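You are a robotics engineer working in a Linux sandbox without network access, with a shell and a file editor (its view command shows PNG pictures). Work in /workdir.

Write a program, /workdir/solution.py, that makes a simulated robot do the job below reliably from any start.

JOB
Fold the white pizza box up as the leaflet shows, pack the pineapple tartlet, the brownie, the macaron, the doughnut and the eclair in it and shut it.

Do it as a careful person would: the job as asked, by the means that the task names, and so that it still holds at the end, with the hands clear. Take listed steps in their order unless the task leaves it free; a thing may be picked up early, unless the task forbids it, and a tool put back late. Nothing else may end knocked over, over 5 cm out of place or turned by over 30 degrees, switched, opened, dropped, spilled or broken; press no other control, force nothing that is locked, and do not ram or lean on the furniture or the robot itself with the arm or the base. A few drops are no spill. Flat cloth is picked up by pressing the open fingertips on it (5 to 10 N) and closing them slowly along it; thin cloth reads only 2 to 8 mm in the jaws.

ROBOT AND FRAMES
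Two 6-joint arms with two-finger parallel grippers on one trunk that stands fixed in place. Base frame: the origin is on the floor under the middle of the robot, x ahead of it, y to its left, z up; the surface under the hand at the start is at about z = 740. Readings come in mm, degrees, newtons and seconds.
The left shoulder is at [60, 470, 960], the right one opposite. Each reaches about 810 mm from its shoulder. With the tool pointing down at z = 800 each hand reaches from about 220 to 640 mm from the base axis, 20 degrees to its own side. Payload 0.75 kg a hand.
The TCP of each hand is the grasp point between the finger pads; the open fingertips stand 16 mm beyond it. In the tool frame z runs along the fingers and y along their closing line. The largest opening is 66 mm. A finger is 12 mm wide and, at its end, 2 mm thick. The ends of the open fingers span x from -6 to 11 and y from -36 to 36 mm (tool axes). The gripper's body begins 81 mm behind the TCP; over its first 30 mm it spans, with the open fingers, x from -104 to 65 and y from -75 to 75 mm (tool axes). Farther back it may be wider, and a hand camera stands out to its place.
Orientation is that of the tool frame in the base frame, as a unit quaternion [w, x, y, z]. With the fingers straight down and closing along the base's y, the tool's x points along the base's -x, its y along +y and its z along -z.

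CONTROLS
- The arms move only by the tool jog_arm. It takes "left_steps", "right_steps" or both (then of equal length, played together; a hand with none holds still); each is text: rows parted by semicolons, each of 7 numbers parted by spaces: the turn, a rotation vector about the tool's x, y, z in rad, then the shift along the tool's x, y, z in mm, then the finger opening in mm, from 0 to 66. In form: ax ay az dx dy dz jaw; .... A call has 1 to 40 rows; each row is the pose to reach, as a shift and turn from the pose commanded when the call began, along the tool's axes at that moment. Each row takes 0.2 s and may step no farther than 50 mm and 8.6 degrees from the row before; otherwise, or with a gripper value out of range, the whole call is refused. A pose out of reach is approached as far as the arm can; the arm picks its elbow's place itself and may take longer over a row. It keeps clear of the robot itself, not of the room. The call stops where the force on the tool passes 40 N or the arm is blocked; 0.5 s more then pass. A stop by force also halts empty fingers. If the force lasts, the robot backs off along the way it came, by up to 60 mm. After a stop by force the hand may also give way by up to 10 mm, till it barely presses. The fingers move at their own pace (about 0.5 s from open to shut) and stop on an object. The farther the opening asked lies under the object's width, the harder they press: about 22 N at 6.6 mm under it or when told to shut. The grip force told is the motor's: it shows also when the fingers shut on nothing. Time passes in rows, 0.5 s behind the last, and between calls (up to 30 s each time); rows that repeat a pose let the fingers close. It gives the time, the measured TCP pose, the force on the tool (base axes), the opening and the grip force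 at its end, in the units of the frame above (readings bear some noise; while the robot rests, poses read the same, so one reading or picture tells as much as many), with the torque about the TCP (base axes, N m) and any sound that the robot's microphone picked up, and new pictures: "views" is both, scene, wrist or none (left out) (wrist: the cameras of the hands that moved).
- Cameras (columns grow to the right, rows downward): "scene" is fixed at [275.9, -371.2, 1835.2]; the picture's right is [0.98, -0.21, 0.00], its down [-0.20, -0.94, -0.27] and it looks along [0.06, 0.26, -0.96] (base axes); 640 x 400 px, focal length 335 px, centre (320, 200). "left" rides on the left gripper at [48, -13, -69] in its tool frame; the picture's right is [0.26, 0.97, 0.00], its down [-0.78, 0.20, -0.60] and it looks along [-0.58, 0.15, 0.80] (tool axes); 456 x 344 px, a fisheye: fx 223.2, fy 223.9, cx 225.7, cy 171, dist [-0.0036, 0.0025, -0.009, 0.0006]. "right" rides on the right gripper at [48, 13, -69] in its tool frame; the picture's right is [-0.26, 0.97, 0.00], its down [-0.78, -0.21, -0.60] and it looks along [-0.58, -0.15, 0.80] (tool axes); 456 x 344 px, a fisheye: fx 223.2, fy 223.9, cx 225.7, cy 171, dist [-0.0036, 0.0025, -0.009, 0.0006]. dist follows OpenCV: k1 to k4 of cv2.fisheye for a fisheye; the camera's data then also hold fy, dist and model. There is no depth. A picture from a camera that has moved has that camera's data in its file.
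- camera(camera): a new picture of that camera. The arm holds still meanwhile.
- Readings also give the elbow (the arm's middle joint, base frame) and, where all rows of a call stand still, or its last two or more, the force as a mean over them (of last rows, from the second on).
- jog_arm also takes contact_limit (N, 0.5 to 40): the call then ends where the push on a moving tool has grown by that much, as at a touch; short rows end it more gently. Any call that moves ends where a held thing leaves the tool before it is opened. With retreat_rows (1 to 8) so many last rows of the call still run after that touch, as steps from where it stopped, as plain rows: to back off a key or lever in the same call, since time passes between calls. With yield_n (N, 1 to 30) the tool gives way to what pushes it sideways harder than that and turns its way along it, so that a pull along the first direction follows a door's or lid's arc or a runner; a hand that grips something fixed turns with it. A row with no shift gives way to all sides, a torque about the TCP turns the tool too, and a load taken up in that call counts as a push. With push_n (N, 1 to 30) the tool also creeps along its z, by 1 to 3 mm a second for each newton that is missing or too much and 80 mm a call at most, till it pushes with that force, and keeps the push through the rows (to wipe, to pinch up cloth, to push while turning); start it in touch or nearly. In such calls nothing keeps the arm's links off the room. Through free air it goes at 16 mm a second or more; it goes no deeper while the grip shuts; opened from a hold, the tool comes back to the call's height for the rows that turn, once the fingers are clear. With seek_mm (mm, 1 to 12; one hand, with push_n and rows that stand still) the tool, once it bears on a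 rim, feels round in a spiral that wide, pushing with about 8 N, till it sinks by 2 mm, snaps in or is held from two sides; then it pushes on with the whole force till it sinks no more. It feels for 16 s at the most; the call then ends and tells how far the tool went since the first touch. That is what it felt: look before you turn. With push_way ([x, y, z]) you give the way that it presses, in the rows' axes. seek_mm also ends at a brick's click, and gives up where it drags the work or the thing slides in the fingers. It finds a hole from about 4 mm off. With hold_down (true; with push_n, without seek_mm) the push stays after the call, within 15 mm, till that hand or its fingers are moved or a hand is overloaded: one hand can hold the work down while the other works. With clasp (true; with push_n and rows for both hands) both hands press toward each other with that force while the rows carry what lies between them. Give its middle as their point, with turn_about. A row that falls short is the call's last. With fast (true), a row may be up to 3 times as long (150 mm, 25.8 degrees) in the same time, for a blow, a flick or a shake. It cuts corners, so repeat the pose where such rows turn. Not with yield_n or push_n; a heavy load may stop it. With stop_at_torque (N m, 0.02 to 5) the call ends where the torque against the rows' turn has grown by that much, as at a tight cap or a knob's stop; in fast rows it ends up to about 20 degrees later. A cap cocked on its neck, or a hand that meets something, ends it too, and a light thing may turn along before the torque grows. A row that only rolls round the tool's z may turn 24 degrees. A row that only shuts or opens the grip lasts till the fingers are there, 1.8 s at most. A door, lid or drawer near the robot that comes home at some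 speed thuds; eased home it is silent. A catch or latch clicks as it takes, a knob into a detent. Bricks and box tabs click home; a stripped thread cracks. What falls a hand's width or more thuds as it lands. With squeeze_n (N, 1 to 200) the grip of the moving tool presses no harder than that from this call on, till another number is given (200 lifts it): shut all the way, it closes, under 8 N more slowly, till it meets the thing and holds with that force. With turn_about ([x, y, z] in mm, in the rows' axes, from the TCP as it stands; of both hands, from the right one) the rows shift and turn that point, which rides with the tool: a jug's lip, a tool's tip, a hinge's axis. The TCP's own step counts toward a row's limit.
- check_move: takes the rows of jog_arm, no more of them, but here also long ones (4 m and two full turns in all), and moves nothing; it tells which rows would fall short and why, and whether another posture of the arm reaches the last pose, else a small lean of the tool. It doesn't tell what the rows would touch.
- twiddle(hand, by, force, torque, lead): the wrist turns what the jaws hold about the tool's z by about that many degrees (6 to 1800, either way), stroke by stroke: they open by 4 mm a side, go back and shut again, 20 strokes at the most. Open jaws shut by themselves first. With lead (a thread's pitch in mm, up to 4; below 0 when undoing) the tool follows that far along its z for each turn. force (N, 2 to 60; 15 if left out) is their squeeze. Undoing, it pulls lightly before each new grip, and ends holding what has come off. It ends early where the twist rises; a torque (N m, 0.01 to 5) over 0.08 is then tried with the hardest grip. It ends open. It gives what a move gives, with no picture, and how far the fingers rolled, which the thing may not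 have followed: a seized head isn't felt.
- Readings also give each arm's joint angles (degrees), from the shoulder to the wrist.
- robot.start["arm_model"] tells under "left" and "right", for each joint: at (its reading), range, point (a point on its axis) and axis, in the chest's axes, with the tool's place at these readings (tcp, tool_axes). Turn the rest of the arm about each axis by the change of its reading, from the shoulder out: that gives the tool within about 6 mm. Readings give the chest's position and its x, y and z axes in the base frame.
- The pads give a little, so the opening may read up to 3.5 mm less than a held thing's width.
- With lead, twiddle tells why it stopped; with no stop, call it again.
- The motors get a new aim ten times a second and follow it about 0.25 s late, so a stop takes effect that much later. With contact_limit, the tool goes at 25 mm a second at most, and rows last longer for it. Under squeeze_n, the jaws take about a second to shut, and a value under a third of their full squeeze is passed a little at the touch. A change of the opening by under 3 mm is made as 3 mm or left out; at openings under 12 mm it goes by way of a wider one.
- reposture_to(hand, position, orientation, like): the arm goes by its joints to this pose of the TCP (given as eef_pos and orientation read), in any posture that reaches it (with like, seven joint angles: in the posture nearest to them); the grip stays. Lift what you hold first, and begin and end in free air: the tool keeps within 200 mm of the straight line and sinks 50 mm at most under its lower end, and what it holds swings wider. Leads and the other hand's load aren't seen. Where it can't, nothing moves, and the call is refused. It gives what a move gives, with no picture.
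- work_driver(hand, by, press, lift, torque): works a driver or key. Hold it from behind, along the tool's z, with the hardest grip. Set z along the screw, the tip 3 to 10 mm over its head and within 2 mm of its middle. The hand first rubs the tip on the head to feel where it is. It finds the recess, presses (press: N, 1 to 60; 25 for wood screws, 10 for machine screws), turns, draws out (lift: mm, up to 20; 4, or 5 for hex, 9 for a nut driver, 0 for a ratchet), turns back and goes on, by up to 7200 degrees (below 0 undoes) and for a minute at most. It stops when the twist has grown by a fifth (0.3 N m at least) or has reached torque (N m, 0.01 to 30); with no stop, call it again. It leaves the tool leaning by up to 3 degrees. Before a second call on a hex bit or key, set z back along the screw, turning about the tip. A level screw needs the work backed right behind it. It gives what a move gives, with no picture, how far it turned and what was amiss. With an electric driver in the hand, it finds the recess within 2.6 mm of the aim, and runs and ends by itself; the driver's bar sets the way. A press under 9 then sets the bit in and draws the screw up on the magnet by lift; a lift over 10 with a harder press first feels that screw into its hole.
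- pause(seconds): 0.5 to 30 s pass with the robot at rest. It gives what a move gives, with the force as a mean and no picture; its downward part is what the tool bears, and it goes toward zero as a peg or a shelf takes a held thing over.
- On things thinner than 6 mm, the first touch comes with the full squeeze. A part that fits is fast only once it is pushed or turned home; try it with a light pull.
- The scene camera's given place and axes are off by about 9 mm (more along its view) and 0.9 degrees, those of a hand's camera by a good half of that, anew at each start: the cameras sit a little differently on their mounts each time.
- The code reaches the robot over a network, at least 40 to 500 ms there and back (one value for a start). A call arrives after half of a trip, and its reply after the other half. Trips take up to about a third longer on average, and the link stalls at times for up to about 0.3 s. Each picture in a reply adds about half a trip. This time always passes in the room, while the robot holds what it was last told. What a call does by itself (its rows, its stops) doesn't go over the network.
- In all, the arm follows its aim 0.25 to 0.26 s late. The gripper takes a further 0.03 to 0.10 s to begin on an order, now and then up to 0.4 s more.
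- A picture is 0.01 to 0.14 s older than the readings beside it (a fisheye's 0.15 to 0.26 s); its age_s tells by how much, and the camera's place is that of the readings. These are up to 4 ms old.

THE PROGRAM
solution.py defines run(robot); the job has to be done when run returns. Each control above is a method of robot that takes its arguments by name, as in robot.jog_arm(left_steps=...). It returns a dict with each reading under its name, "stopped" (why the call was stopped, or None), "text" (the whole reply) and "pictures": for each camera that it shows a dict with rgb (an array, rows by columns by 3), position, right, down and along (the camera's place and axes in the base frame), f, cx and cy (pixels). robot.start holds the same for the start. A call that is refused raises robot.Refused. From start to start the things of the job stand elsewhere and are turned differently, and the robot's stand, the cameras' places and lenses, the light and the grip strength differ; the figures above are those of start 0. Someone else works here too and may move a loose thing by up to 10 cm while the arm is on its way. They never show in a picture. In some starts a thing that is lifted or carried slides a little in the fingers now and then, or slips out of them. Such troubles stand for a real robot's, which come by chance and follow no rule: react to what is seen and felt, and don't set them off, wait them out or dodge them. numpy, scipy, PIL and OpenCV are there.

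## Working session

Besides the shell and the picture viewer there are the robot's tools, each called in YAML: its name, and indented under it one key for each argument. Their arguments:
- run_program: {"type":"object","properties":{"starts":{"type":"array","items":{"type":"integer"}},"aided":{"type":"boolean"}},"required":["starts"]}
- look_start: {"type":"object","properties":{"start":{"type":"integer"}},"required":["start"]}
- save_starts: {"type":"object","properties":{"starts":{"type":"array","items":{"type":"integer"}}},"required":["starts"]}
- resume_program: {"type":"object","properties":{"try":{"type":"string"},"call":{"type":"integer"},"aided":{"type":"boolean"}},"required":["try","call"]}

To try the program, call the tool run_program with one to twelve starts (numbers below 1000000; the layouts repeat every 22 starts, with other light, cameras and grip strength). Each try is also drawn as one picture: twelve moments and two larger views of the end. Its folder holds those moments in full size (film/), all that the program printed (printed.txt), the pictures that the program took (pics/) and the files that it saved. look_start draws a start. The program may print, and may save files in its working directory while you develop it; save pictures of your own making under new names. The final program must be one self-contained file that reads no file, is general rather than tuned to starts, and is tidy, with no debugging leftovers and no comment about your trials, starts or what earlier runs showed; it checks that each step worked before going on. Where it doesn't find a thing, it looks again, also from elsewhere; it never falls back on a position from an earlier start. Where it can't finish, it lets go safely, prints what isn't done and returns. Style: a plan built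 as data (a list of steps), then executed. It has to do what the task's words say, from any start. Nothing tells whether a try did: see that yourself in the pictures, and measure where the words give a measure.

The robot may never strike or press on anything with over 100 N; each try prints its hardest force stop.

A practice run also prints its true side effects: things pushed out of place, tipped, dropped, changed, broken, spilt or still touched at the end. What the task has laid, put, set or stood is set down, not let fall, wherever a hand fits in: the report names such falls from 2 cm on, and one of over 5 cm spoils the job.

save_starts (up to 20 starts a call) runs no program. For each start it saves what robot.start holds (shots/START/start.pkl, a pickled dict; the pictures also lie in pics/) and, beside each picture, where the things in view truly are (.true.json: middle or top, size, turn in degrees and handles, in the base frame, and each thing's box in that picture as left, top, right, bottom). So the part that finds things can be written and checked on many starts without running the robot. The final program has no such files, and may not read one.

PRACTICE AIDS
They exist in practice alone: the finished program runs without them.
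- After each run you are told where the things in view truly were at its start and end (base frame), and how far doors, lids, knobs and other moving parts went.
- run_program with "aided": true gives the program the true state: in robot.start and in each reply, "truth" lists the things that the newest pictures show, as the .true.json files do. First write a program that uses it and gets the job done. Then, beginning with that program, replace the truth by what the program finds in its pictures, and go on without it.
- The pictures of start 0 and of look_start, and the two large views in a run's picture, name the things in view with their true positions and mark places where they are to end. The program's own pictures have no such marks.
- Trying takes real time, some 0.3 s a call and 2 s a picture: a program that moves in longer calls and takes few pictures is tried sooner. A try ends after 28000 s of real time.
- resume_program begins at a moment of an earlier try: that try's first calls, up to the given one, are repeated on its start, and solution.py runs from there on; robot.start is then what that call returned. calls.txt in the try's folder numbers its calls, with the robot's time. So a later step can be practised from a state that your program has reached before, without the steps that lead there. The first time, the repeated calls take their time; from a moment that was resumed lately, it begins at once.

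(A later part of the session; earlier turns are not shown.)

```bash
cd /workdir && cat src/kin.py src/cam.py src/box.py
```

```text
import numpy as np
from scipy.spatial.transform import Rotation as Rot

def rx(a):
    c, s = np.cos(np.radians(a)), np.sin(np.radians(a)); return np.array([[1, 0, 0], [0, c, -s], [0, s, c]])
def ry(a):
    c, s = np.cos(np.radians(a)), np.sin(np.radians(a)); return np.array([[c, 0, s], [0, 1, 0], [-s, 0, c]])
def rz(a):
    c, s = np.cos(np.radians(a)), np.sin(np.radians(a)); return np.array([[c, -s, 0], [s, c, 0], [0, 0, 1]])
def qmat(q): return Rot.from_quat([q[1],q[2],q[3],q[0]]).as_matrix()
def matq(R):
    q=Rot.from_matrix(R).as_quat(); return [float(q[3]),float(q[0]),float(q[1]),float(q[2])]
def rotvec(R): return Rot.from_matrix(R).as_rotvec()
def rotmat(w): return Rot.from_rotvec(w).as_matrix()
def unit(v):
    v=np.asarray(v,float); return v/np.linalg.norm(v)
DOWN=np.diag([-1.,1,-1])
FLANGE=np.array([[0,0,1.],[0,1,0],[-1,0,0]])
UPPER,FORE,HAND,CRANK=305.94,300.0,199.8,11.31
LIM=np.array([[-175,175],[-104,70],[2,178],[-175,175],[-105,126],[-175,175.]])
def shoulder(side): return np.array([60,470. if side=='left' else -470.,960])
def mirror(side): return np.array([-1,1,1,-1,1,-1.]) if side=='left' else np.ones(6)
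def fk(side,q,full=False):
    q=np.asarray(q)*mirror(side)
    S=shoulder(side); R1=rz(q[0])
    E=S+R1@ry(q[1]+CRANK)@[0,0,UPPER]
    R3=R1@ry(q[1]+q[2]-90); W=E+R3@[FORE,0,0]
    R4=R3@rx(q[3]); R5=R4@ry(q[4]); R=R5@rx(q[5])@FLANGE
    p=W+R[:,2]*HAND
    if full:
        ax=np.array([[0,0,1.],R1[:,1],R1[:,1],R3[:,0],R4[:,1],R5[:,0]])*mirror(side)[:,None]
        return p,R,np.array([S,S,E,W,W,W]),ax
    return p,R
def jac(side,q):
    p,R,pts,ax=fk(side,q,True)
    return np.vstack([np.cross(ax,p-pts).T,ax.T])
def ik(side,p,R,near=None):
    d=np.asarray(p)-R[:,2]*HAND-shoulder(side)
    q1=np.degrees(np.arctan2(d[1],d[0])); r=np.hypot(d[0],d[1]); D=np.hypot(r,d[2])
    c=(UPPER**2+D*D-FORE**2)/(2*UPPER*D)
    if abs(c)>=1: return None
    a=np.arctan2(r,d[2])-np.arccos(c)
    phi=np.degrees(np.arctan2(-(d[2]-UPPER*np.cos(a)),r-UPPER*np.sin(a)))
    q2=np.degrees(a)-CRANK; q3=phi+90-q2
    M=(rz(q1)@ry(phi)).T@R@FLANGE.T
    q5=np.degrees(np.arccos(np.clip(M[0,0],-1,1)))
    q4=np.degrees(np.arctan2(M[1,0],-M[2,0])); q6=np.degrees(np.arctan2(M[0,1],M[0,2]))
    q=np.array([q1,q2,q3,q4,q5,q6])*mirror(side)
    if near is not None:
        alt=q+[0,0,0,180,0,180]; alt[4]=-alt[4]
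        c=[x+360*np.round((near-x)/360) for x in (q,alt)]
        q=min(c,key=lambda x:np.abs(x-near).sum())
    return q
import cv2
class Cam:
    """A picture with its camera: R's columns are the picture's right, down and the view direction."""
    def __init__(s,d):
        s.rgb=d.get('rgb'); s.p=np.array(d['position'],float)
        U,_,V=np.linalg.svd(np.array([d['right'],d['down'],d['along']],float).T); s.R=U@V
        s.f=np.array([d['f'],d.get('fy',d['f'])]); s.c=np.array([d['cx'],d['cy']])
        s.fish=d.get('model')=='fisheye'; s.k=np.array(d.get('dist',[0,0,0,0]),float)
    def local(s,X):
        if not s.fish: return X[...,:2]/np.maximum(X[...,2:],1e-6)*s.f+s.c
        r=np.hypot(X[...,0],X[...,1])+1e-9; t=np.arctan2(r,X[...,2]); t2=np.minimum(t,1.3)**2
        td=t*(1+t2*(s.k[0]+t2*(s.k[1]+t2*(s.k[2]+t2*s.k[3]))))
        return X[...,:2]*(td/r)[...,None]*s.f+s.c
    def project(s,P): return s.local((np.asarray(P,float)-s.p)@s.R)
    def ray_local(s,uv):
        m=(np.asarray(uv,float)-s.c)/s.f
        if not s.fish:
            v=np.concatenate([m,np.ones_like(m[...,:1])],-1); return v/np.linalg.norm(v,axis=-1,keepdims=True)
        td=np.linalg.norm(m,axis=-1)+1e-9; t=td.copy()
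        for _ in range(5):
            t2=t*t; t=td/(1+t2*(s.k[0]+t2*(s.k[1]+t2*(s.k[2]+t2*s.k[3]))))
        return np.concatenate([m*(np.sin(t)/td)[...,None],np.cos(t)[...,None]],-1)
    def ray(s,uv): return s.ray_local(uv)@s.R.T
    def ground(s,uv,z):
        r=s.ray(uv); return s.p+r*((z-s.p[2])/r[...,2])[...,None]
TABLE,CARD=740.0,2.8
def _panels():
    P={}
    def add(name,parent,at,out,poly,free):
        out=np.array([*out,0.]); P[name]=dict(parent=parent,at=np.array([*at,0.]),out=out,axis=np.cross(out,[0,0,1.]),
              poly=np.array([[*p,0.] for p in poly]),free=free)
    add('base',None,(0,0),(0,1),[(-101.6,-106.6),(101.6,-106.6),(101.6,106.6),(-101.6,106.6)],[])
    add('front','base',(0,106.6),(0,1),[(-101.6,106.6),(101.6,106.6),(101.6,157.6),(-101.6,157.6)],[1,3])
    add('top','front',(0,157.6),(0,1),[(-98.5,157.6),(98.5,157.6),(98.5,164.4),(-98.5,164.4)],[])
    add('inner','top',(0,164.4),(0,1),[(-98.5,164.4),(98.5,164.4),(96.4,213.1),(-96.4,213.1)],[1,2,3])
    add('back','base',(0,-106.6),(0,-1),[(-101.6,-106.6),(101.6,-106.6),(101.6,-157.7),(-101.6,-157.7)],[1,3])
    add('lid','back',(0,-157.7),(0,-1),[(-97,-157.7),(97,-157.7),(97,-361.3),(-97,-361.3)],[])
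    add('lip','lid',(0,-361.3),(0,-1),[(-93,-361.3),(93,-361.3),(81,-405),(-81,-405)],[1,2,3])
    for n,s in (('N',-1),('F',1)):
        m=lambda pts:[(s*u,v) for u,v in pts]
        add('side'+n,'base',(s*101.6,0),(s,0),m([(101.6,-103.3),(101.6,103.3),(152.8,103.3),(152.8,-103.3)]),[2])
        add('fear'+n,'side'+n,(s*127.7,103.3),(0,1),m([(103.5,103.3),(150.9,103.3),(150.9,143),(141.6,162.9),(103.5,162.9)]),[1,2,3,4])
        add('bear'+n,'side'+n,(s*127.7,-103.3),(0,-1),m([(103.5,-103.3),(151.2,-103.3),(151.2,-141.5),(142,-161.2),(103.5,-161.2)]),[1,2,3,4])
        add('wing'+n,'lid',(s*97,-260),(s,0),m([(97,-355.5),(97,-162),(113,-171),(129,-188.5),(140.8,-212),(140.8,-338.5)]),[1,2,3,4,5])
    return P
PANELS=_panels()
HINGES=[n for n in PANELS if n!='base']
def frames(pose,angles):
    """Rotation and shift of each panel, from the flat blank's coordinates to the base frame."""
    F={'base':(rz(pose[2]),np.array([pose[0],pose[1],TABLE+CARD/2]))}
    for n in HINGES:
        p=PANELS[n]; R0,t0=F[p['parent']]; R=rotmat(p['axis']*np.radians(angles.get(n,0.)))
        F[n]=(R0@R,t0+R0@(p['at']-R@p['at']))
    return F
```

```bash
cd /workdir && cat src/arm.py src/hand.py src/dbg.py
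```

```text
import re
STIFF=np.array([2.7,4.6,4.6,1.8,6.,1.])
def gravity2(side,q):
    p,R,pts,ax=fk(side,q,True)
    ms=[(0.8,pts[1]+(pts[2]-pts[1])*.68),(0.79,pts[2]+(pts[3]-pts[2])*.37),(0.42,pts[3]-(pts[3]-pts[2])*.17),(0.115,pts[3]+R[:,2]*47),(0.75,pts[3]+R[:,2]*110)]
    return sum(ax[1]@np.cross((c-pts[1])/1000,[0,0,-9.81*m]) for m,c in ms)
def play(side,q):
    g=gravity2(side,q)
    return np.array([0,.13+.16*g,.17,0,.08,0]),np.array([.13,.67+.06*g,.37,.14,.22,.17])
class Trouble(Exception): pass
class Stopped(Trouble): pass
class Way:
    """A waypoint: a fingertip's place, the tool's axes, the opening, which tip (0 between both, or +-1), a force to exert."""
    def __init__(s,at,R,jaw=0.,finger=0,force=(0,0,0),speed=120.,rest=0,free=False,pinch=False):
        s.pinch=pinch; s.at=np.array(at,float); s.R=R; s.jaw=jaw; s.finger=finger; s.force=np.array(force,float); s.speed=speed; s.rest=rest; s.free=free
    def but(s,**kw):
        w=Way(s.at,s.R); w.__dict__.update(s.__dict__); w.rest=0; w.free=False; w.__dict__.update({k:np.array(v,float) if k in ('at','force') else v for k,v in kw.items()}); return w
    def plus(s,d,**kw): return s.but(at=s.at+d,**kw)
    def tip(s): return np.array([3.,s.finger*(s.jaw/2+.5),15.6])
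    def tcp(s): return s.at-s.R@s.tip()
def blend(a,b,t):
    mix=lambda u,v:u+(v-u)*t
    return Way(mix(a.at,b.at),a.R@rotmat(rotvec(a.R.T@b.R)*t),mix(a.jaw,b.jaw),mix(a.finger,b.finger),mix(a.force,b.force),pinch=b.pinch)
class Arm:
    def __init__(s,side,world,o):
        s.side=side; s.world=world; s.read(o); s.cmd=s.q.copy(); s.aim=s.q.copy(); s.goal=s.q.copy(); s.dir=np.zeros(6); s.jaw=s.width; s.force=np.zeros(3); s.finger=0; s.pinch=False
    def read(s,o):
        s.width=o[s.side+'_width']; s.felt=np.array(o[s.side+'_ft_force']); s.grip=o[s.side+'_finger_force']
        s.q=joint_readings(s.side,o)
    def halt(s):
        s.cmd,s.aim,s.goal=s.q.copy(),s.q.copy(),s.q.copy(); s.force=np.zeros(3)
    def way(s,q=None,finger=None):
        p,R=s.world.tool(s.side,s.goal if q is None else q); w=Way(p,R,s.jaw if q is None else s.width,s.finger if finger is None else finger,s.force,pinch=s.pinch); w.at=p+R@w.tip(); return w
    def here(s,finger=None): return s.way(s.q,finger)
    def joints(s,w,near=None):
        q=s.world.solve(s.side,w.tcp(),w.R,near)
        if q is None or q[2]<27 or q[4]<12 or np.any(q<LIM[:,0]+2) or np.any(q>LIM[:,1]-2): raise Trouble(f'{s.side} hand cannot reach {np.round(w.at)} {q}')
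        return q
    def eased(s,w):
        """The way, leaned about its fingertip as little as the arm's reach demands."""
        axis=np.cross([0,0,-1.],unit((w.at-shoulder(s.side))*[1,1,0]))
        for a in np.radians(np.arange(0,55,.5)):
            e=w.but(R=rotmat(axis*a)@w.R,rest=w.rest,free=w.free); q=s.world.solve(s.side,e.tcp(),e.R)
            if q is not None and q[2]>29 and q[1]<67: return e
        return w
    def leg(s,a,qa,b,n):
        """n steps from a to b as (joints, joints with the force's share, opening)."""
        out=[]; q=qa; qb=s.joints(b) if b.free else None
        for k in range(1,n+1):
            w=blend(a,b,k/n); q=qa+(qb-qa)*k/n if b.free else s.joints(w,q)
            p,R=fk(s.side,q); wrench=np.r_[w.force/1000,np.cross(R@w.tip(),w.force)/1000]
            out.append((q,q+jac(s.side,q).T@wrench/STIFF,w.jaw,w.pinch))
        return out
    def count(s,a,qa,b):
        n=max(np.linalg.norm(b.at-a.at)/(b.speed*.2),np.degrees(np.linalg.norm(rotvec(a.R.T@b.R)))/6.5,np.linalg.norm(b.force-a.force)/2,abs(b.jaw-a.jaw)/25,1)
        n=int(np.ceil(n))
        while True:
            poses=[fk(s.side,q) for q in [qa]+[x[0] for x in s.leg(a,qa,b,n)]]
            worst=max(max(np.linalg.norm(p1-p0)/26,np.degrees(np.linalg.norm(rotvec(R0.T@R1)))/6.6) for (p0,R0),(p1,R1) in zip(poses,poses[1:]))
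            if worst<=1: return n
            n=int(np.ceil(n*worst))
    def rows(s,steps):
        p0,R0=fk(s.side,s.cmd); out=[]; pl,Rl=p0,R0
        for goal,aim,jaw,pinch in steps:
            d=aim-s.aim; s.dir=np.where(np.abs(d)>0.02,np.sign(d),s.dir); s.aim,s.goal,s.jaw,s.pinch=aim,goal,jaw,pinch
            middle,half=play(s.side,goal); want=aim-middle+half*s.dir; p,R=fk(s.side,want)
            over=max(np.linalg.norm(p-pl)/48,np.degrees(np.linalg.norm(rotvec(Rl.T@R)))/8.3,1)
            s.cmd=s.cmd+(want-s.cmd)/over; pl,Rl=fk(s.side,s.cmd)
            out.append([*rotvec(R0.T@Rl),*(R0.T@(pl-p0)),0. if pinch else min(max(jaw,0),66)])
        return '; '.join(' '.join('%.5f'%x for x in r) for r in out)
class Rig:
    def __init__(s,robot):
        s.robot=robot; s.world=World(); s.last=robot.start; s.arm={k:Arm(k,s.world,robot.start) for k in ('left','right')}
    def got(s,o):
        s.last=o
        for a in s.arm.values(): a.read(o)
        if o['stopped']: print('STOP',o['stopped'])
        return o
    def sync(s,side):
        a=s.arm[side]; p,R=fk(side,a.q); s.got(s.robot.reposture_to(hand=side,position=[float(x) for x in p],orientation=matq(R)))
        a.cmd=ik(side,p,R,a.q); a.aim=a.q.copy(); a.goal=a.q.copy()
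    def move(s,views='none',left=None,right=None,sliding=6,**options):
        paths={k:v if isinstance(v,list) else [v] for k,v in (('left',left),('right',right)) if v is not None}
        steps={k:[] for k in paths}; now={k:(s.arm[k].way(),s.arm[k].goal) for k in paths}
        for i in range(max(map(len,paths.values()))):
            nxt={k:s.arm[k].eased(v[i]) if i<len(v) and v[i] is not None else now[k][0].but() for k,v in paths.items()}
            n=max(s.arm[k].count(*now[k],nxt[k]) for k in paths); rest=max(w.rest for w in nxt.values())
            for k in paths:
                leg=s.arm[k].leg(*now[k],nxt[k],n); steps[k]+=leg+leg[-1:]*rest; now[k]=(nxt[k],leg[-1][0])
        total=len(steps[k])
        for k in paths: s.arm[k].force=now[k][0].force; s.arm[k].finger=now[k][0].finger
        i=0
        while i<total:
            rows={k+'_steps':s.arm[k].rows(v[i:i+40]) for k,v in steps.items()}
            o=s.got(s.robot.jog_arm(views=views if i+40>=total else 'none',**rows,**options))
            if not o['stopped'] and 'out of reach' not in o['text']: i+=40; continue
            for k in paths: s.arm[k].cmd=s.arm[k].q.copy()
            if sliding and 'left the tool' in (o['stopped'] or ''): i+=int(re.search(r'row (\d+)',o['stopped'])[1])-(sliding>1); sliding-=sliding>1; continue
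            for k in paths: s.arm[k].halt()
            raise Stopped(o['stopped'] or 'a row fell short')
        return o
    def at(s,u,v,z): return np.r_[s.world.pose[:2],TABLE]+rz(s.world.pose[2])@[u,v,z]
    def local(s,p): return rz(-s.world.pose[2])@(p-np.r_[s.world.pose[:2],TABLE])
    @property
    def axes(s): return rz(s.world.pose[2])
    def shots(s,*names):
        out=[]
        for n in names:
            o=s.robot.camera(camera=n); out.append((n,Cam(o['pictures'][n]),s.arm[n].q.copy() if n in s.arm else None))
            if 'truth' in o: s.truth=o['truth']
        return out
def aimed(heading,tilt,roll=0.):
    """Tool axes: fingers tilted from straight down toward the heading; at roll 0 the small camera is on the underside."""
    return rz(heading)@ry(-tilt)@DOWN@rz(roll)
from scipy.spatial import ConvexHull
from functools import lru_cache
def block(x,y,z): return np.array([(a,b,c) for a in x for b in y for c in z],float)
class Solid:
    """A convex body: its faces, and points along its edges."""
    def __init__(s,corners,step=6.):
        h=ConvexHull(corners); s.faces=np.unique(h.equations.round(5),axis=0)
        on=np.abs(corners@s.faces[:,:3].T+s.faces[:,3])<.02
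        s.points=np.vstack([np.linspace(corners[i],corners[j],2+int(np.linalg.norm(corners[i]-corners[j])/step))
                            for i in h.vertices for j in h.vertices if i<j and (on[i]&on[j]).sum()>1])
        s.middle=corners.mean(0); s.size=np.linalg.norm(corners-s.middle,axis=1).max()
def gap(A,B,far=40.):
    """The least distance between two lists of (solid, rotation, shift), with the pair's numbers."""
    best=(far,None,None)
    for i,a in enumerate(A):
        for j,b in enumerate(B):
            if np.linalg.norm(a[1]@a[0].middle+a[2]-b[1]@b[0].middle-b[2])>a[0].size+b[0].size+best[0]: continue
            for (s,R,t),(s2,R2,t2) in ((a,b),(b,a)):
                d=(((s.points@R.T+t-t2)@R2)@s2.faces[:,:3].T+s2.faces[:,3]).max(1).min()
                if d<best[0]: best=(d,i,j)
    return best
FINGER=np.vstack([block((-1.8,7.8),(0,2.4),(15.6,)),block((-22,20),(5.5,27),(-42,)),block((-22,20),(8,38),(-81,))])
FINGERS=[Solid(FINGER,3.),Solid(FINGER*[1,-1,1],3.)]
PALM=[Solid(block((-28,28),(-75,75),(-112,-81))),Solid(block((-34,34),(-34,34),(-225,-112)),12.),Solid(block((-112,-30),(-23,23),(-140,-96))),Solid(block((28,65),(-28,28),(-100,-60)))]
FOREARM=Solid(block((0,300),(-32,32),(-30,30)),12.)
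PARTS=['finger+','finger-','rail','wrist','mount','camera','forearm']
def hand_solids(p,R,jaw): return [(f,R,p+R[:,1]*s*jaw/2) for f,s in zip(FINGERS,(1,-1))]+[(s,R,p) for s in PALM]
def arm_solids(world,side,q,jaw):
    c=world.x[world.PART[side]]; p,R,pts,ax=fk(side,q+c[:6],True); x=unit(pts[3]-pts[2])
    return hand_solids(p+c[6:9],R,jaw)+[(FOREARM,np.array([x,ax[2],np.cross(x,ax[2])]).T,pts[2]+c[6:9])]
SLABS={n:Solid(np.vstack([p['poly']+[0,0,z] for z in (-CARD/2,CARD/2)]),4.) for n,p in PANELS.items()}
def box_solids(pose,angles,names=NAMES):
    F=frames(pose,angles); return [(SLABS[n],*F[n]) for n in names]
PLATFORM=[(Solid(block((-100,170),(-610,610),(790,833)),10.),np.eye(3),np.zeros(3))]
import pickle,os
np.set_printoptions(precision=1,suppress=True,linewidth=170)
TN={'right side':'sideN','left side':'sideF','right front ear':'fearN','left front ear':'fearF','right back ear':'bearN','left back ear':'bearF','front wall':'front','wall top':'top','inner wall':'inner','back wall':'back','right lid wing':'wingN','left lid wing':'wingF'}
def true_state(o):
    T=o.get('truth') or []
    if isinstance(T,dict): T=T['things']
    out={}
    for t in T:
        n=t['name'].replace('white pizza box','').strip()
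        if n=='': out['pose']=[*t['centre'],(t['yaw']%360)-180,t.get('tilt')]
        elif 'now' in t: out[TN.get(n,n)]=t['now']
    return out
def say(rig,tag='',arms='lr',frame=None):
    o=rig.last; T=true_state(o); f=frame or (lambda p:p)
    T=' '.join(f'{k}={v}' for k,v in T.items() if k=='pose' or abs(v)>1.5)
    print(tag,'t',o['t'],*[f"| {k[0]} {f(a.here().at)} off {f(a.here().at)-f(a.way().at)} Fz {a.felt[2]} w {a.width}" for k,a in rig.arm.items() if k[0] in arms],T,*[l for l in o['text'].split('\n') if 'sound' in l.lower() or 'click' in l or 'heard' in l])
import glob
class Counted:
    def __init__(s,robot,n=0): s.robot=robot; s.n=n
    def __getattr__(s,k):
        v=getattr(s.robot,k)
        if k in ('start','Refused'): return v
        def call(**kw):
            o=v(**kw); s.n+=1; return o
        return call
def save(rig,tag=''):
    d={k:v for k,v in rig.__dict__.items() if k not in ('robot','last','truth')}
    pickle.dump(dict(x=rig.world.x,P=rig.world.P,arms={k:{n:v for n,v in a.__dict__.items() if n!='world'} for k,a in rig.arm.items()},notes=getattr(rig,'notes',{})),open(f'st{rig.robot.n}.pkl','wb'))
    print('saved',rig.robot.n,tag)
def restore(rig,d):
    rig.world.x,rig.world.P=d['x'],d['P']; rig.notes=d.get('notes',{})
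    for k,v in d['arms'].items(): rig.arm[k].__dict__.update(v)
def resumed(robot,run,call):
    path=glob.glob(f'/workdir/runs/{run:03d}_*')[0]+f'/st{call}.pkl'
    rig=Rig(Counted(robot,call)); restore(rig,pickle.load(open(path,'rb'))); rig.got(robot.start); return rig
def clearance(rig,ways):
    """ways: side -> Way. Prints the gaps between the hands and to the platform."""
    S={k:arm_solids(rig.world,k,rig.arm[k].joints(w),w.jaw) for k,w in ways.items()}
    out=[(k,round(d),PARTS[i]) for k in S for d,i,j in [gap(S[k],PLATFORM)] if i is not None]
    if len(S)==2:
        d,i,j=gap(S['left'],S['right'])
        if i is not None: out.append((round(d),PARTS[i],PARTS[j]))
    return out
_got=Rig.got
def _logged(s,o):
    _got(s,o)
    if 'short' in o['text']: print('TEXT',[l for l in o['text'].split('\n') if 'short' in l],[k for k in o if not k.startswith(('left','right'))])
    with open('log.txt','a') as f:
        for k,a in s.arm.items(): f.write(' '.join(map(str,[o['t'],int(k=='left'),*a.q,*a.cmd,*a.felt,*o[k+'_torque']]))+'\n')
    return o
Rig.got=_logged

def tell(rig,tag,arms='r',names=None):
    o=rig.last; T=true_state(o); out=[str(tag),'t%.0f'%o['t']]
    for k,a in rig.arm.items():
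        if k[0] in arms:
            h,g=a.here(),a.way(); out.append(f"|{k[0]} {ints(rig.local(h.at))} off {ints(rig.axes.T@(h.at-g.at))} w{a.width:.0f}/{a.jaw:.0f} g{a.grip:.0f} F {ints(a.felt)}")
    if 'pose' in T: out.append('P%.0f,%.0f,%.0f'%(T['pose'][0],T['pose'][1],T['pose'][3])+(' TILT %s'%T['pose'][4] if T['pose'][4] else ''))
    out+=[f'{k}={T[k]:.0f}' for k in (names or HINGES) if k in T and (names or abs(T[k])>1.5)]
    print(*out,*[l[:150] for l in o['text'].split('\n') if 'sound' in l.lower() or 'click' in l or 'heard' in l])
def cheat(rig,pose=True):
    T=true_state(rig.last); W=rig.world
    if pose and 'pose' in T: W.x[36:39]=T['pose'][0],T['pose'][1],T['pose'][3]
    for k,v in T.items():
        if k in HINGES: W.expect(2.,**{k:v})
def ints(v): return ','.join('%d'%round(x) for x in v)
```

```bash
cd /workdir && cat src/common.py src/fold.py src/front.py src/flap.py src/e22.py
```

```text
def reaching(side,p,roll=0.):
    d=p-shoulder(side); return aimed(np.degrees(np.arctan2(d[1],d[0])),np.clip((np.hypot(*d[:2])-440)/5,0,50),roll)
def drag(rig,goal,spots,N=8):
    W=rig.world; p0=W.pose; at=lambda pose,k:np.r_[pose[:2],TABLE+CARD]+rz(pose[2])@[*spots[k],0]
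    way=lambda pose,k,**kw:Way(at(pose,k),reaching(k,at(pose,k)),14,**kw)
    rig.move(**{k:[way(p0,k).plus([0,0,25],free=True),way(p0,k,speed=40),way(p0,k,force=(0,0,-N),rest=1)] for k in spots}); tell(rig,'pressed','lr')
    paths={}
    for k in spots:
        d=unit(at(goal,k)-at(p0,k)); paths[k]=[way(p0+(goal-p0)*t,k,force=np.array([0,0,-N])+d*N*.6,speed=50) for t in np.linspace(.1,1,10)]
    rig.move(**paths); tell(rig,'dragged','lr')
    rig.move(**{k:[rig.arm[k].here().but(force=(0,0,0)),rig.arm[k].here().plus([0,0,70],force=(0,0,0),jaw=66,rest=2)] for k in spots},views='wrist'); tell(rig,'up','lr')
    W.x[36:39]=goal; W.loosen(12,3,0)
    glance(rig)
def glance(rig,skip=()):
    o=rig.last; shots=[(k,Cam(p),rig.arm[k].q if k in rig.arm else None) for k,p in o['pictures'].items()]
    pickle.dump(dict(x=rig.world.x,P=rig.world.P,shots=[(k,dict(o['pictures'][k]),q) for k,c,q in shots],truth=true_state(o),skip=skip),open(f'see{rig.robot.n}.pkl','wb'))
    f=rig.world.see(shots,skip); T=true_state(o)
    print('seen',rig.world.pose,*[f"{k}={v:.0f}~{rig.world.spread(k):.0f}({T.get(k,'?')})" for k,v in rig.world.angles.items() if abs(v)>2 and (abs(v-T.get(k,v))>2.5 or rig.world.spread(k)>3)],f and (len(f['marks']['weight']),round(float(f['share']),2)),T.get('pose'))
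    correct(rig,T)
    return f
GAUGE=np.array([5.,-2,-.3])
def correct(rig,T):
    W=rig.world
    if 'pose' in T:
        p=np.array([T['pose'][0],T['pose'][1],T['pose'][3]])+GAUGE
        if np.hypot(*(p-W.pose)[:2])>6 or abs(p[2]-W.pose[2])>2.5:
            print('CORRECT pose',W.pose,p)
            for i in range(3): W.reset(36+i,p[i],(3,3,1)[i])
    for k,v in T.items():
        if k in HINGES and abs(v-W.angles[k])>6: print('CORRECT',k,round(W.angles[k]),v); W.expect(3.,**{k:v})
def travel(rig,side,goal,height=75.):
    """Up, across and down to the goal, with the fingertips over the walls on the way."""
    start=rig.arm[side].way().but(force=(0,0,0),pinch=False)
    lift=lambda w:max(0.,TABLE+height-min((w.tcp()+w.R@[3,k*w.jaw/2,16])[2] for k in (-1,1)))
    return [start.plus([0,0,lift(start)]),goal.plus([0,0,lift(goal)],free=True,force=(0,0,0),speed=160),goal.but(rest=goal.rest)]
def sin(a): return np.sin(np.radians(a))
def cos(a): return np.cos(np.radians(a))
def against(rig,name,angles,spot,R,jaw=0.,finger=0,face=-1,off=0.,push=0.,side=None,**kw):
    """The way that lays a fingertip on a spot of a panel's face (-1 the outer one), when the hinges stand at these angles."""
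    A,t=frames(rig.world.pose,{**rig.world.angles,**angles})[name]; w=Way(A@[*spot,0]+t,R,jaw,finger,**kw)
    if side: R=w.R=rig.arm[side].eased(w.plus(A[:,2]*face*(off+8))).R
    P=np.vstack([f.points@R.T+p for (f,_,p),k in zip(hand_solids(w.tcp(),R,jaw),(1,-1)) if finger!=-k]); P=(P-t)@A
    poly=PANELS[name]['poly']; inside=np.ones(len(P),bool)
    for a,b in zip(poly,np.roll(poly,-1,0)):
        m=unit([a[1]-b[1],b[0]-a[0],0]); inside&=(P-a)@m*np.sign(m@(a-poly.mean(0)))<1
    w.at+=A[:,2]*face*(CARD/2+off-(face*P[inside,2]).min()); w.force=w.force-A[:,2]*face*push
    return w
def tilted(side,p,wish=(0,0),spin=0.,most=578.):
    """Tool axes for a fingertip at p: the fingers point along wish (their level part) as far as the arm's reach allows."""
    d=np.array(wish,float); out=unit((p-shoulder(side))[:2])
    for _ in range(90):
        z=np.r_[d,-np.sqrt(max(1-d@d,.01))]
        if np.linalg.norm(p-z*215.4-shoulder(side))<most: break
        d=d+.01*out
    return rotmat(np.cross([0,0,-1.],z)/np.sinc(np.arccos(-z[2])/np.pi))@aimed(spin,0)
WALL=51.2
def sprung(angle): return max(0.,.6*angle-8.5)
def raise_side(rig,name,side='right',v=-40):
    W,arm=rig.world,rig.arm[side]; s=1 if name=='sideF' else -1
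    def pin(lean,jaw,inward=0.,down=19.,**kw):
        return Way(rig.at(s*(101.6-inset),v,CARD+1.8*max(0,sin(lean))),rig.axes@ry(-s*lean)@rx(max(s,0)*8)@aimed(0,0,-90),jaw,s,rig.axes@[-s*inward,0,-down],**kw)
    for stroke in range(8):
        angle=W.angles[name]; inset=10. if angle<15 else 5.; wide=min(66,inset+WALL*cos(angle)+12)
        rig.move(**{side:pin(-3,wide,down=0).plus([0,0,20],rest=2,free=stroke==0)},views='wrist'); glance(rig)
        angle=W.angles[name]; span=inset+WALL*cos(angle)
        if angle>64: break
        lean=0
        try:
            rig.move(**{side:[pin(-3,wide,down=0).plus([0,0,5]),pin(-3,wide,down=0,speed=25),pin(-3,wide)]})
            path=[pin(-3,span-1,5,pinch=True,rest=3)] if angle<32 else [pin(-3,span,3),pin(0,14,3,speed=20),pin(2,4,3,pinch=True,rest=2)]
            rig.move(**{side:path},squeeze_n=12 if angle<15 else 20); tell(rig,'pinch')
            leans=np.r_[-2.5,-2,-1.5,-.5,1:23:2.5] if angle<3 else np.linspace(2,50,13)
            for part in np.array_split(leans,2):
                rig.move(**{side:[pin(x,arm.width-1,10,pinch=True) for x in part]}); lean=part[-1]; tell(rig,lean)
        except Stopped: pass
        held=arm.width; rest=max(angle,sprung(lean+(80 if held<12 else angle+6))); wide=min(66,inset+WALL*cos(rest)+14)
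        rig.move(**{side:[pin(lean,min(66,held+20),down=14),pin(lean*.6,wide,down=8),pin(5,wide,down=0).plus([0,0,4])]},squeeze_n=200); tell(rig,'open %.0f'%rest)
        W.loosen(10,1.5,0); W.expect(20,**{name:rest})
    else: raise Trouble('a side wall would not stay up')
    rig.move(**{side:arm.way().plus([0,0,60])})
def holding(rig,side,u,v,spin,wish=(0,0)):
    p=rig.at(u,v,CARD+1); return Way(p,tilted(side,p,wish,spin),0)
def hold(rig,side,spot,N=16):
    rig.move(**{side:travel(rig,side,spot.plus([0,0,8]))+[spot.but(speed=40),spot.but(force=(0,0,-N))]})
def let_go(rig,side,up=90):
    w=rig.arm[side].way().but(force=(0,0,0)); rig.move(**{side:[w,w.plus([0,0,up])]})
def ear_ways(rig,name,side,top=150):
    s=1 if name[-1]=='F' else -1; e=1 if name[0]=='f' else -1; wall='side'+name[-1]; W=rig.world; start=W.angles[name]; lean=W.angles[wall]
    spot=lambda a:(s*(101.6+29),e*(103.3+np.interp(a,[-45,40],[28,40]))); tilt,out={'fearF':(38,0),'fearN':(20,0),'bearF':(20,8),'bearN':(15,0)}[name]
    R=rig.axes@ry(s*out)@aimed(-e*90,tilt,-e*90)
    def way(a,flex=1.,**kw): return against(rig,name,{name:a,wall:lean+flex*np.interp(a,[0,40,100,150],[0,2,2,-3])},spot(a),R,side=side,**kw)
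    rest=sprung(top)-3
    return ([way(start,0,off=12,speed=80)],[way(a,push=1.5,speed=60) for a in np.linspace(start,top,13)],
            [way(a,0,off=o) for a,o in zip(np.linspace(top,rest,5)[1:],(0,2,5,10))]+[way(rest,0,off=10).plus([0,0,50])])
def fold_ear(rig,name,side,top=150,seconds=0):
    W=rig.world; come,push,leave=ear_ways(rig,name,side,top); wall='side'+name[-1]
    rig.move(**{side:travel(rig,side,come[0].plus([0,0,45],rest=2))},views='wrist'); W.loosen(4,1,0); glance(rig)
    come,push,leave=ear_ways(rig,name,side,top)
    rig.move(**{side:come+push[:5]}); tell(rig,name,side[0],(name,wall))
    push[-1].rest=seconds*5; rig.move(**{side:push[5:]}); tell(rig,'top',side[0],(name,wall))
    leave[-1].rest=2; rig.move(**{side:leave},views='wrist'); W.loosen(3,1,0); W.expect(8,**{name:sprung(top)-5,wall:W.angles[wall]}); glance(rig); tell(rig,'left','',(name,wall))
def wall_way(rig,name,side,v):
    s=1 if name=='sideF' else -1
    R=rig.axes@(rx(10)@aimed(0,0,90) if side=='right' else aimed(-90,42 if s>0 else 20,-90)); outer=int(np.sign(s*rig.axes[:,0]@R[:,1]))*(side=='right')
    return lambda a,face=-1,**kw:against(rig,name,{name:a},(s*139,v),R,45*abs(outer),-face*outer,face,**kw)
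def set_side(rig,name,v,forces=(8,13,18,22,22,22,22)):
    W,arm=rig.world,rig.arm['right']; start=W.angles[name]; way=wall_way(rig,name,'right',v); N=(name,'fear'+name[-1],'bear'+name[-1])
    rig.move(right=travel(rig,'right',way(start-8,off=5))+[way(a,push=min(4,(a-start)*.1),speed=60) for a in np.linspace(start,138,10)]); tell(rig,'top','r',N)
    path=np.linspace(125,172,48); ways=[way(a) for a in path]
    for f in forces:
        k=np.argmin([abs(w.at[2]-arm.here().at[2]) for w in ways])
        try: rig.move(right=way(path[k]+1,push=f*.5,force=(0,0,-f*.55),rest=8)); tell(rig,'%d N at %d'%(f,path[k]),'r',N)
        except Stopped: tell(rig,'stopped','r',N)
    rig.move(right=[way(path[k])]+[way(a) for a in np.linspace(path[k],80,6)[1:]]+[way(75,off=3)]); tell(rig,'free','',N)
    rig.move(right=[way(95,1,off=3),way(80,1),way(66,1,speed=50),way(80,1,off=8),way(80,1,off=8).plus([0,0,45],rest=2)],views='wrist')
    W.loosen(3,1,0); W.expect(5,**{name:73}); glance(rig); tell(rig,'off','',N)
def right_side(rig,name,side,v,top=95):
    W=rig.world; start=W.angles[name]; way=wall_way(rig,name,side,v)
    rig.move(**{side:travel(rig,side,way(start-8,off=5))+[way(start),way(top,push=1.5,speed=60)]}); tell(rig,'top',side[0],(name,))
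    rig.move(**{side:[way(76,off=3),way(76,off=3).plus([0,0,45])]}); W.expect(3,**{name:88}); tell(rig,'off','',(name,))
def pinch_lift(rig,side,at,heading,length,angle,lean_to,tilt=0,roll=-90,inset=8.,first=False):
    arm=rig.arm[side]; finger=-np.sign(roll)
    def pin(lean,jaw,inward=0.,down=19.,**kw):
        A=rig.axes@rz(heading)
        return Way(rig.at(*at,CARD+1.8*max(0,sin(lean)))-A[:,0]*inset,A@ry(-lean)@rx(tilt)@aimed(0,0,roll),jaw,finger,A@[-inward,0,-down],**kw)
    span=inset+length*cos(angle); wide=min(66,span+12)
    if first: rig.move(**{side:travel(rig,side,pin(-3,wide,down=0).plus([0,0,40],rest=2))},views='wrist'); glance(rig)
    rig.move(**{side:[pin(-3,wide,down=0).plus([0,0,5]),pin(-3,wide,down=0,speed=25),pin(-3,wide)]})
    rig.move(**{side:pin(-3,span-1,5,pinch=True,rest=3)},squeeze_n=12); tell(rig,'pinch',side[0])
    leans=np.r_[-2.5,-2,-1.5,-.5,1:lean_to:2.5,lean_to] if angle<3 else np.linspace(2,lean_to,13)
    for part in np.array_split(leans,2):
        rig.move(**{side:[pin(x,arm.width-1,10,pinch=True) for x in part]}); tell(rig,part[-1],side[0])
    rig.move(**{side:[pin(lean_to,min(66,arm.width+20),down=14),pin(lean_to*.6,wide,down=8),pin(5,wide,down=0).plus([0,0,4]),pin(0,wide,down=0).plus([0,0,30],rest=2)]},squeeze_n=200,views='wrist')
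def slide_box(rig,side,spot,goal):
    d=np.r_[goal-rig.world.pose[:2],0]; w=spot.but(force=(0,0,-12))
    rig.move(**{side:[w,w.but(force=w.force+unit(d)*8),w.plus(d,force=w.force+unit(d)*8,speed=50),w.plus(d,rest=1)]})
    rig.world.x[36:38]=goal; rig.world.loosen(5,2,0)
def raise_front(rig):
    W=rig.world; R=rig.axes@aimed(-90,35,-90); a=W.angles['inner']; lower=int(-np.sign(R[2,1]))
    def way(th,curl=1.,**kw):
        first=min(16,(48.7*sin(a)-2)/sin(49))*cos(49-a); depth=np.interp(th,[0,8,28],[first,first+2,22])
        return against(rig,'inner',dict(front=th,top=min(9,.6*th)*curl,inner=a+min(22-a,th)*curl),(0,213.1-depth),R,34,lower,**kw)
    return way
def roll_way(rig,th,roll,off=0.,close=0.,**kw):
    angles=dict(front=th,top=min(roll/2,90),inner=roll/2); F=frames(rig.world.pose,angles)
    place=lambda n,v:rig.local(F[n][0]@[0,v,-CARD/2]+F[n][1])
    a,b=place('inner',199),place('front',106.6+np.interp(roll,[60,90,135,180],[35,30,25,19]))+[0,off,0]
    tilt=np.clip(np.degrees(np.arctan2(a[2]-b[2],b[1]-a[1])),6,50); R=rig.axes@ry(-np.interp(roll,[90,150],[0,12]))@aimed(-90,tilt,-90)
    return against(rig,'inner',angles,(0,199),R,max(0,min(52,np.linalg.norm(a-b)-2)-close),int(np.sign((rig.axes.T@R[:,1])@[0,-1,1])),**kw)
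class Flap:
    """A flap that one hand works on, at a station of its crease. Lengths go outward from the crease, and up."""
    def __init__(s,rig,name,side,at,heading,length,roll,tilt=0.,most=50.):
        s.rig,s.name,s.side,s.at,s.heading,s.length,s.roll,s.tilt,s.most=rig,name,side,at,heading,length,roll,tilt,most
        s.inner=-np.sign(roll)
    @property
    def angle(s): return s.rig.world.angles[s.name]
    def way(s,out,up,lean,jaw,finger,inward=0.,down=0.,**kw):
        A=s.rig.axes@rz(s.heading)
        return Way(s.rig.at(*s.at,up)+A[:,0]*out,A@ry(-lean)@rx(s.tilt)@aimed(0,0,s.roll),jaw,finger,A@[-inward,0,-down],**kw)
    def pin(s,lean,jaw,inward=0.,down=19.,inset=8.,**kw): return s.way(-inset,CARD+1.8*max(0,sin(lean)),lean,jaw,s.inner,inward,down,**kw)
    def over(s): return s.pin(-3,min(66,20+s.length*cos(s.angle)),down=0).plus([0,0,25+max(0,s.length*sin(s.angle)-15)],rest=2)
    def stroke(s):
        rig,arm,angle=s.rig,s.rig.arm[s.side],s.angle; move=lambda path,**kw:rig.move(**{s.side:path},**kw)
        inset=9. if angle<15 else 5.; span=inset+s.length*cos(angle); wide=min(66,span+12); pin=lambda *a,**kw:s.pin(*a,inset=inset,**kw)
        leans=np.r_[-2.5,-2,-1.5,-.5,1:min(s.most,31):2.5] if angle<3 else np.linspace(2,s.most,13)
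        move([pin(-3,wide,down=0).plus([0,0,5]),pin(-3,wide,down=0,speed=25),pin(-3,wide)])
        move(pin(-3,span-1,5,pinch=True,rest=3),squeeze_n=12 if angle<15 else 20); tell(rig,'pinch',s.side[0],(s.name,))
        move([pin(x,arm.width-1,10,pinch=True) for x in leans]); tell(rig,leans[-1],s.side[0],(s.name,))
        lean=leans[-1]; rest=max(angle,sprung(lean+angle+6)); rig.world.expect(10,**{s.name:rest}); wide=min(66,span+12)
        move([pin(lean,min(66,arm.width+20),down=14),pin(lean*.6,wide,down=8),pin(5,wide,down=0).plus([0,0,4]),s.over()],squeeze_n=200,views='wrist')
        rig.world.loosen(6,1.5,0); glance(rig); tell(rig,'open %.0f'%rest,'',(s.name,))
    def push(s,th,push=0.,down=0.,off=0.,**kw):
        """The outer finger behind the flap at this angle: its pad on the edge at first, later its tip on the face."""
        along,normal=np.array([cos(th),sin(th)]),np.array([-sin(th),cos(th)]); edge=s.length*along-CARD/2*normal+[0,CARD/2]
        slope=max(81.4,th); deep=min(13,(edge[1]-1)/sin(slope)) if th<90 else 13
        out,up=edge-deep*np.array([cos(slope),sin(slope)])
        return s.way(out+off,up+.8,-3,45,-s.inner,push*sin(th),down-push*cos(th),**kw)
    def flatten(s,seconds=1.):
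        rig,start=s.rig,s.angle; move=lambda path,**kw:rig.move(**{s.side:path},**kw)
        move([s.push(start,off=7).but(at=s.push(start,off=7).at+[0,0,25]),s.push(start,off=7,speed=60)]+[s.push(a,min(3,(a-start)*.3),speed=60) for a in np.linspace(start,100,9)]); tell(rig,100,s.side[0],(s.name,))
        move([s.push(a,3,speed=60) for a in (115,130,145,160)]+[s.push(176,3,6,speed=40,rest=int(5*seconds))]); tell(rig,'flat',s.side[0],(s.name,))
        move([s.push(a) for a in (165,145,125,105)]+[s.push(88,off=3),s.push(88,off=3).plus([0,0,40],rest=2)],views='wrist')
        rig.world.expect(6,**{s.name:96}); rig.world.loosen(5,1.5,0); glance(rig); tell(rig,'off','',(s.name,))
    def fold(s,seconds=1.):
        s.rig.move(**{s.side:travel(s.rig,s.side,s.over())},views='wrist'); glance(s.rig)
        for _ in range(6):
            if s.angle>29: break
            try: s.stroke()
            except Stopped: s.rig.move(**{s.side:s.over()},squeeze_n=200,views='wrist'); s.rig.world.loosen(8,2,0); s.rig.world.expect(15,**{s.name:s.angle+10}); glance(s.rig)
        else: raise Trouble(s.name+' would not rise')
        s.flatten(seconds)
def lid_way(rig,back,lid,**kw):
    rise=back+lid; R=rig.axes@aimed(90,np.interp(rise,[90,170],[50,32]),90)
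    return against(rig,'lid',dict(back=back,lid=lid),(0,-361.3+np.interp(rise,[5,30,63,90],[5,15,40,70])),R,**kw)
def lip_way(rig,back,lid,jaw,**kw):
    W=rig.world; tilt=min(30,.6*(back+lid)); A,t=frames(W.pose,dict(back=back,lid=lid,lip=90+tilt-back-lid))['lip']
    return Way(A@[0,-361.3-24,0]+t,rig.axes@aimed(-90,tilt,-90),jaw,**kw)
def run(robot):
    rig=resumed(robot,47,102); W=rig.world; N=('front','top','inner','fearN','fearF','sideN','sideF')
    fold_ear(rig,'fearF','left',165,1); right_side(rig,'sideF','left',88); save(rig)
    pinch_lift(rig,'left',(22,164.4),90,48.7,0,30,tilt=-14,roll=90,first=True); W.loosen(4,1,0); W.expect(3,inner=6); glance(rig); tell(rig,'lifted','l',N); save(rig)
    W.expect(2,inner=true_state(rig.last).get('inner',5.5))
    way=raise_front(rig); rig.move(right=rig.arm['right'].way().but(force=(0,0,-20)))
    w=way(0,off=3); z=w.R[:,2]
    rig.move(left=travel(rig,'left',w.plus(-z*22))+[w.but(speed=40)]); tell(rig,'under','l',N)
    for part in np.array_split(np.linspace(0,88,17),2):
        rig.move(left=[way(x,push=1,speed=60) for x in part]); tell(rig,part[-1],'l',N)
    rig.move(left=[way(x,c,off=o) for x,c,o in ((75,.7,0),(60,.4,2),(45,0,5))]+[way(42,0,off=5).plus(-z*40,rest=2)],views='wrist'); tell(rig,'rest','l',N)
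    W.loosen(3,1,0); W.expect(5,front=41,top=3,inner=9); glance(rig); save(rig)
    if true_state(rig.last).get('front',40)<25: return
    w=roll_way(rig,42,10,off=10); z=w.R[:,2]
    rig.move(left=[w.plus([0,45,30]),w.plus([0,25,0]),w.but(speed=60)]); tell(rig,'ready','l',N)
    for part in ([(55,20,8),(70,28,8),(85,36,8),(88,60,5),(88,80,4),(88,100,3)],[(89,120,2),(89,140,1)],[(90,155,0),(90,170,0)],[(90,180,0)]):
        rig.move(left=[roll_way(rig,*x,speed=40) for x in part]); tell(rig,part[-1],'lr',N)
    grip=Way(rig.at(0,103.2,16),rig.axes@ry(-12)@aimed(-90,0,-90),10,pinch=True,rest=4)
    rig.move(left=grip,squeeze_n=200); tell(rig,'pinch','lr',N)
    rig.move(left=grip.but(pinch=False,jaw=22,rest=3),views='wrist'); tell(rig,'open','l',N); save(rig)
    if true_state(rig.last).get('inner',80)<75: return
    W.expect(1,front=90,top=90,inner=90,fearN=90,fearF=90,sideN=90,sideF=90)
    let_go(rig,'right'); rig.move(left=grip,squeeze_n=15)
    W.x[36:39]=415,12,0; grip=Way(rig.at(0,103.2,17),rig.axes@ry(-12)@aimed(-90,0,-90),10,pinch=True,speed=70,rest=1)
    rig.move(left=grip); rig.move(left=[grip.but(pinch=False,jaw=30,rest=2),grip.plus([0,0,80],pinch=False,jaw=30,rest=2)],squeeze_n=200,views='wrist'); W.loosen(5,3,0); glance(rig)
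    rig.move(right=Way([420,-270,850],aimed(0,0,90),45,free=True))
    hold(rig,'left',Way(rig.at(0,-125,CARD+1),rig.axes@ry(-10)@aimed(-90,35,-90),0),18); tell(rig,'hold','l',N); save(rig)
    Flap(rig,'wingN','right',(-97,-235),180,43.8,-90).fold(); save(rig)
    Flap(rig,'wingF','right',(97,-235),0,43.8,90).fold(); save(rig)
    Flap(rig,'lip','right',(0,-361.3),-90,43.7,-90).fold(12); save(rig)
    N=('back','lid','lip','wingN','wingF','bearN','bearF')
    hold(rig,'left',holding(rig,'left',0,45,0,(0,-.55)),18)
    rig.move(right=travel(rig,'right',lip_way(rig,0,0,34,speed=50))); rig.move(right=lip_way(rig,0,0,3,pinch=True,rest=3),squeeze_n=20)
    rig.move(right=[lip_way(rig,b,b*.27,3,pinch=True) for b in np.linspace(5,52,8)]); tell(rig,'lifted','r',N)
    rig.move(right=[lip_way(rig,b,b*.2,3,pinch=True) for b in (40,30,22)]); w=lip_way(rig,22,4,40,rest=2)
    rig.move(right=[w,w.plus([0,0,50],rest=2)],squeeze_n=200,views='both'); W.expect(8,back=10,lid=0); glance(rig); tell(rig,'free','',N); save(rig)
    b=W.angles['back']; l=W.angles['lid']; w=lid_way(rig,b,l,off=3); z=w.R[:,2]
    rig.move(right=[w.plus([0,-60,110],free=True),w.plus([0,-40,10]),w.but(speed=50)]); tell(rig,'under','r',N)
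    for part in np.array_split(np.linspace(b,91,12),2):
        rig.move(right=[lid_way(rig,x,np.interp(x,[b,b+15,90],[l,8,15])) for x in part]); tell(rig,int(part[-1]),'r',N)
    rig.move(right=[lid_way(rig,x,4,off=o) for x,o in ((75,0),(60,0),(45,2),(30,6))],views='both'); tell(rig,'rest','',N); save(rig)
    let_go(rig,'left'); grip=Way(rig.at(0,103.2,30),rig.axes@aimed(-90,12,-90),34); rig.move(left=travel(rig,'left',grip)); rig.move(left=grip.but(jaw=10,pinch=True,rest=3))
    rig.move(right=[lid_way(rig,*x) for x in ((45,4),(60,8),(75,10),(90,15),(92,25),(92,35))]); tell(rig,35,'r',N)
    rig.move(left=[grip.but(rest=2),grip.plus([0,0,30]),grip.plus([0,60,35]),Way(rig.at(0,125,35),rig.axes@aimed(-90,35,-90),0),Way(rig.at(0,112,25),rig.axes@aimed(-90,35,-90),0)]); tell(rig,'stop','l',N)
    for part in ((45,55),(63,70),(75,80),(85,90)):
        rig.move(right=[lid_way(rig,91,x,speed=60) for x in part],views='both' if part[0]==75 else 'none'); tell(rig,part[-1],'r',N)
    for seconds in (1,30,30,30):
        rig.move(right=lid_way(rig,90,90,push=8,rest=2)); rig.got(robot.pause(seconds=seconds)); tell(rig,'held','r',N)
        rig.move(right=[lid_way(rig,90,x,speed=40) for x in (85,75,60)],views='scene'); tell(rig,'free','r',N)
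        rig.move(right=[lid_way(rig,90,x,speed=60) for x in (70,80,85,90)]); save(rig)
    rig.move(right=lid_way(rig,90,90).plus([0,-40,120]),left=rig.arm['left'].way().plus([0,30,80]),views='both'); tell(rig,'end','',N)
```

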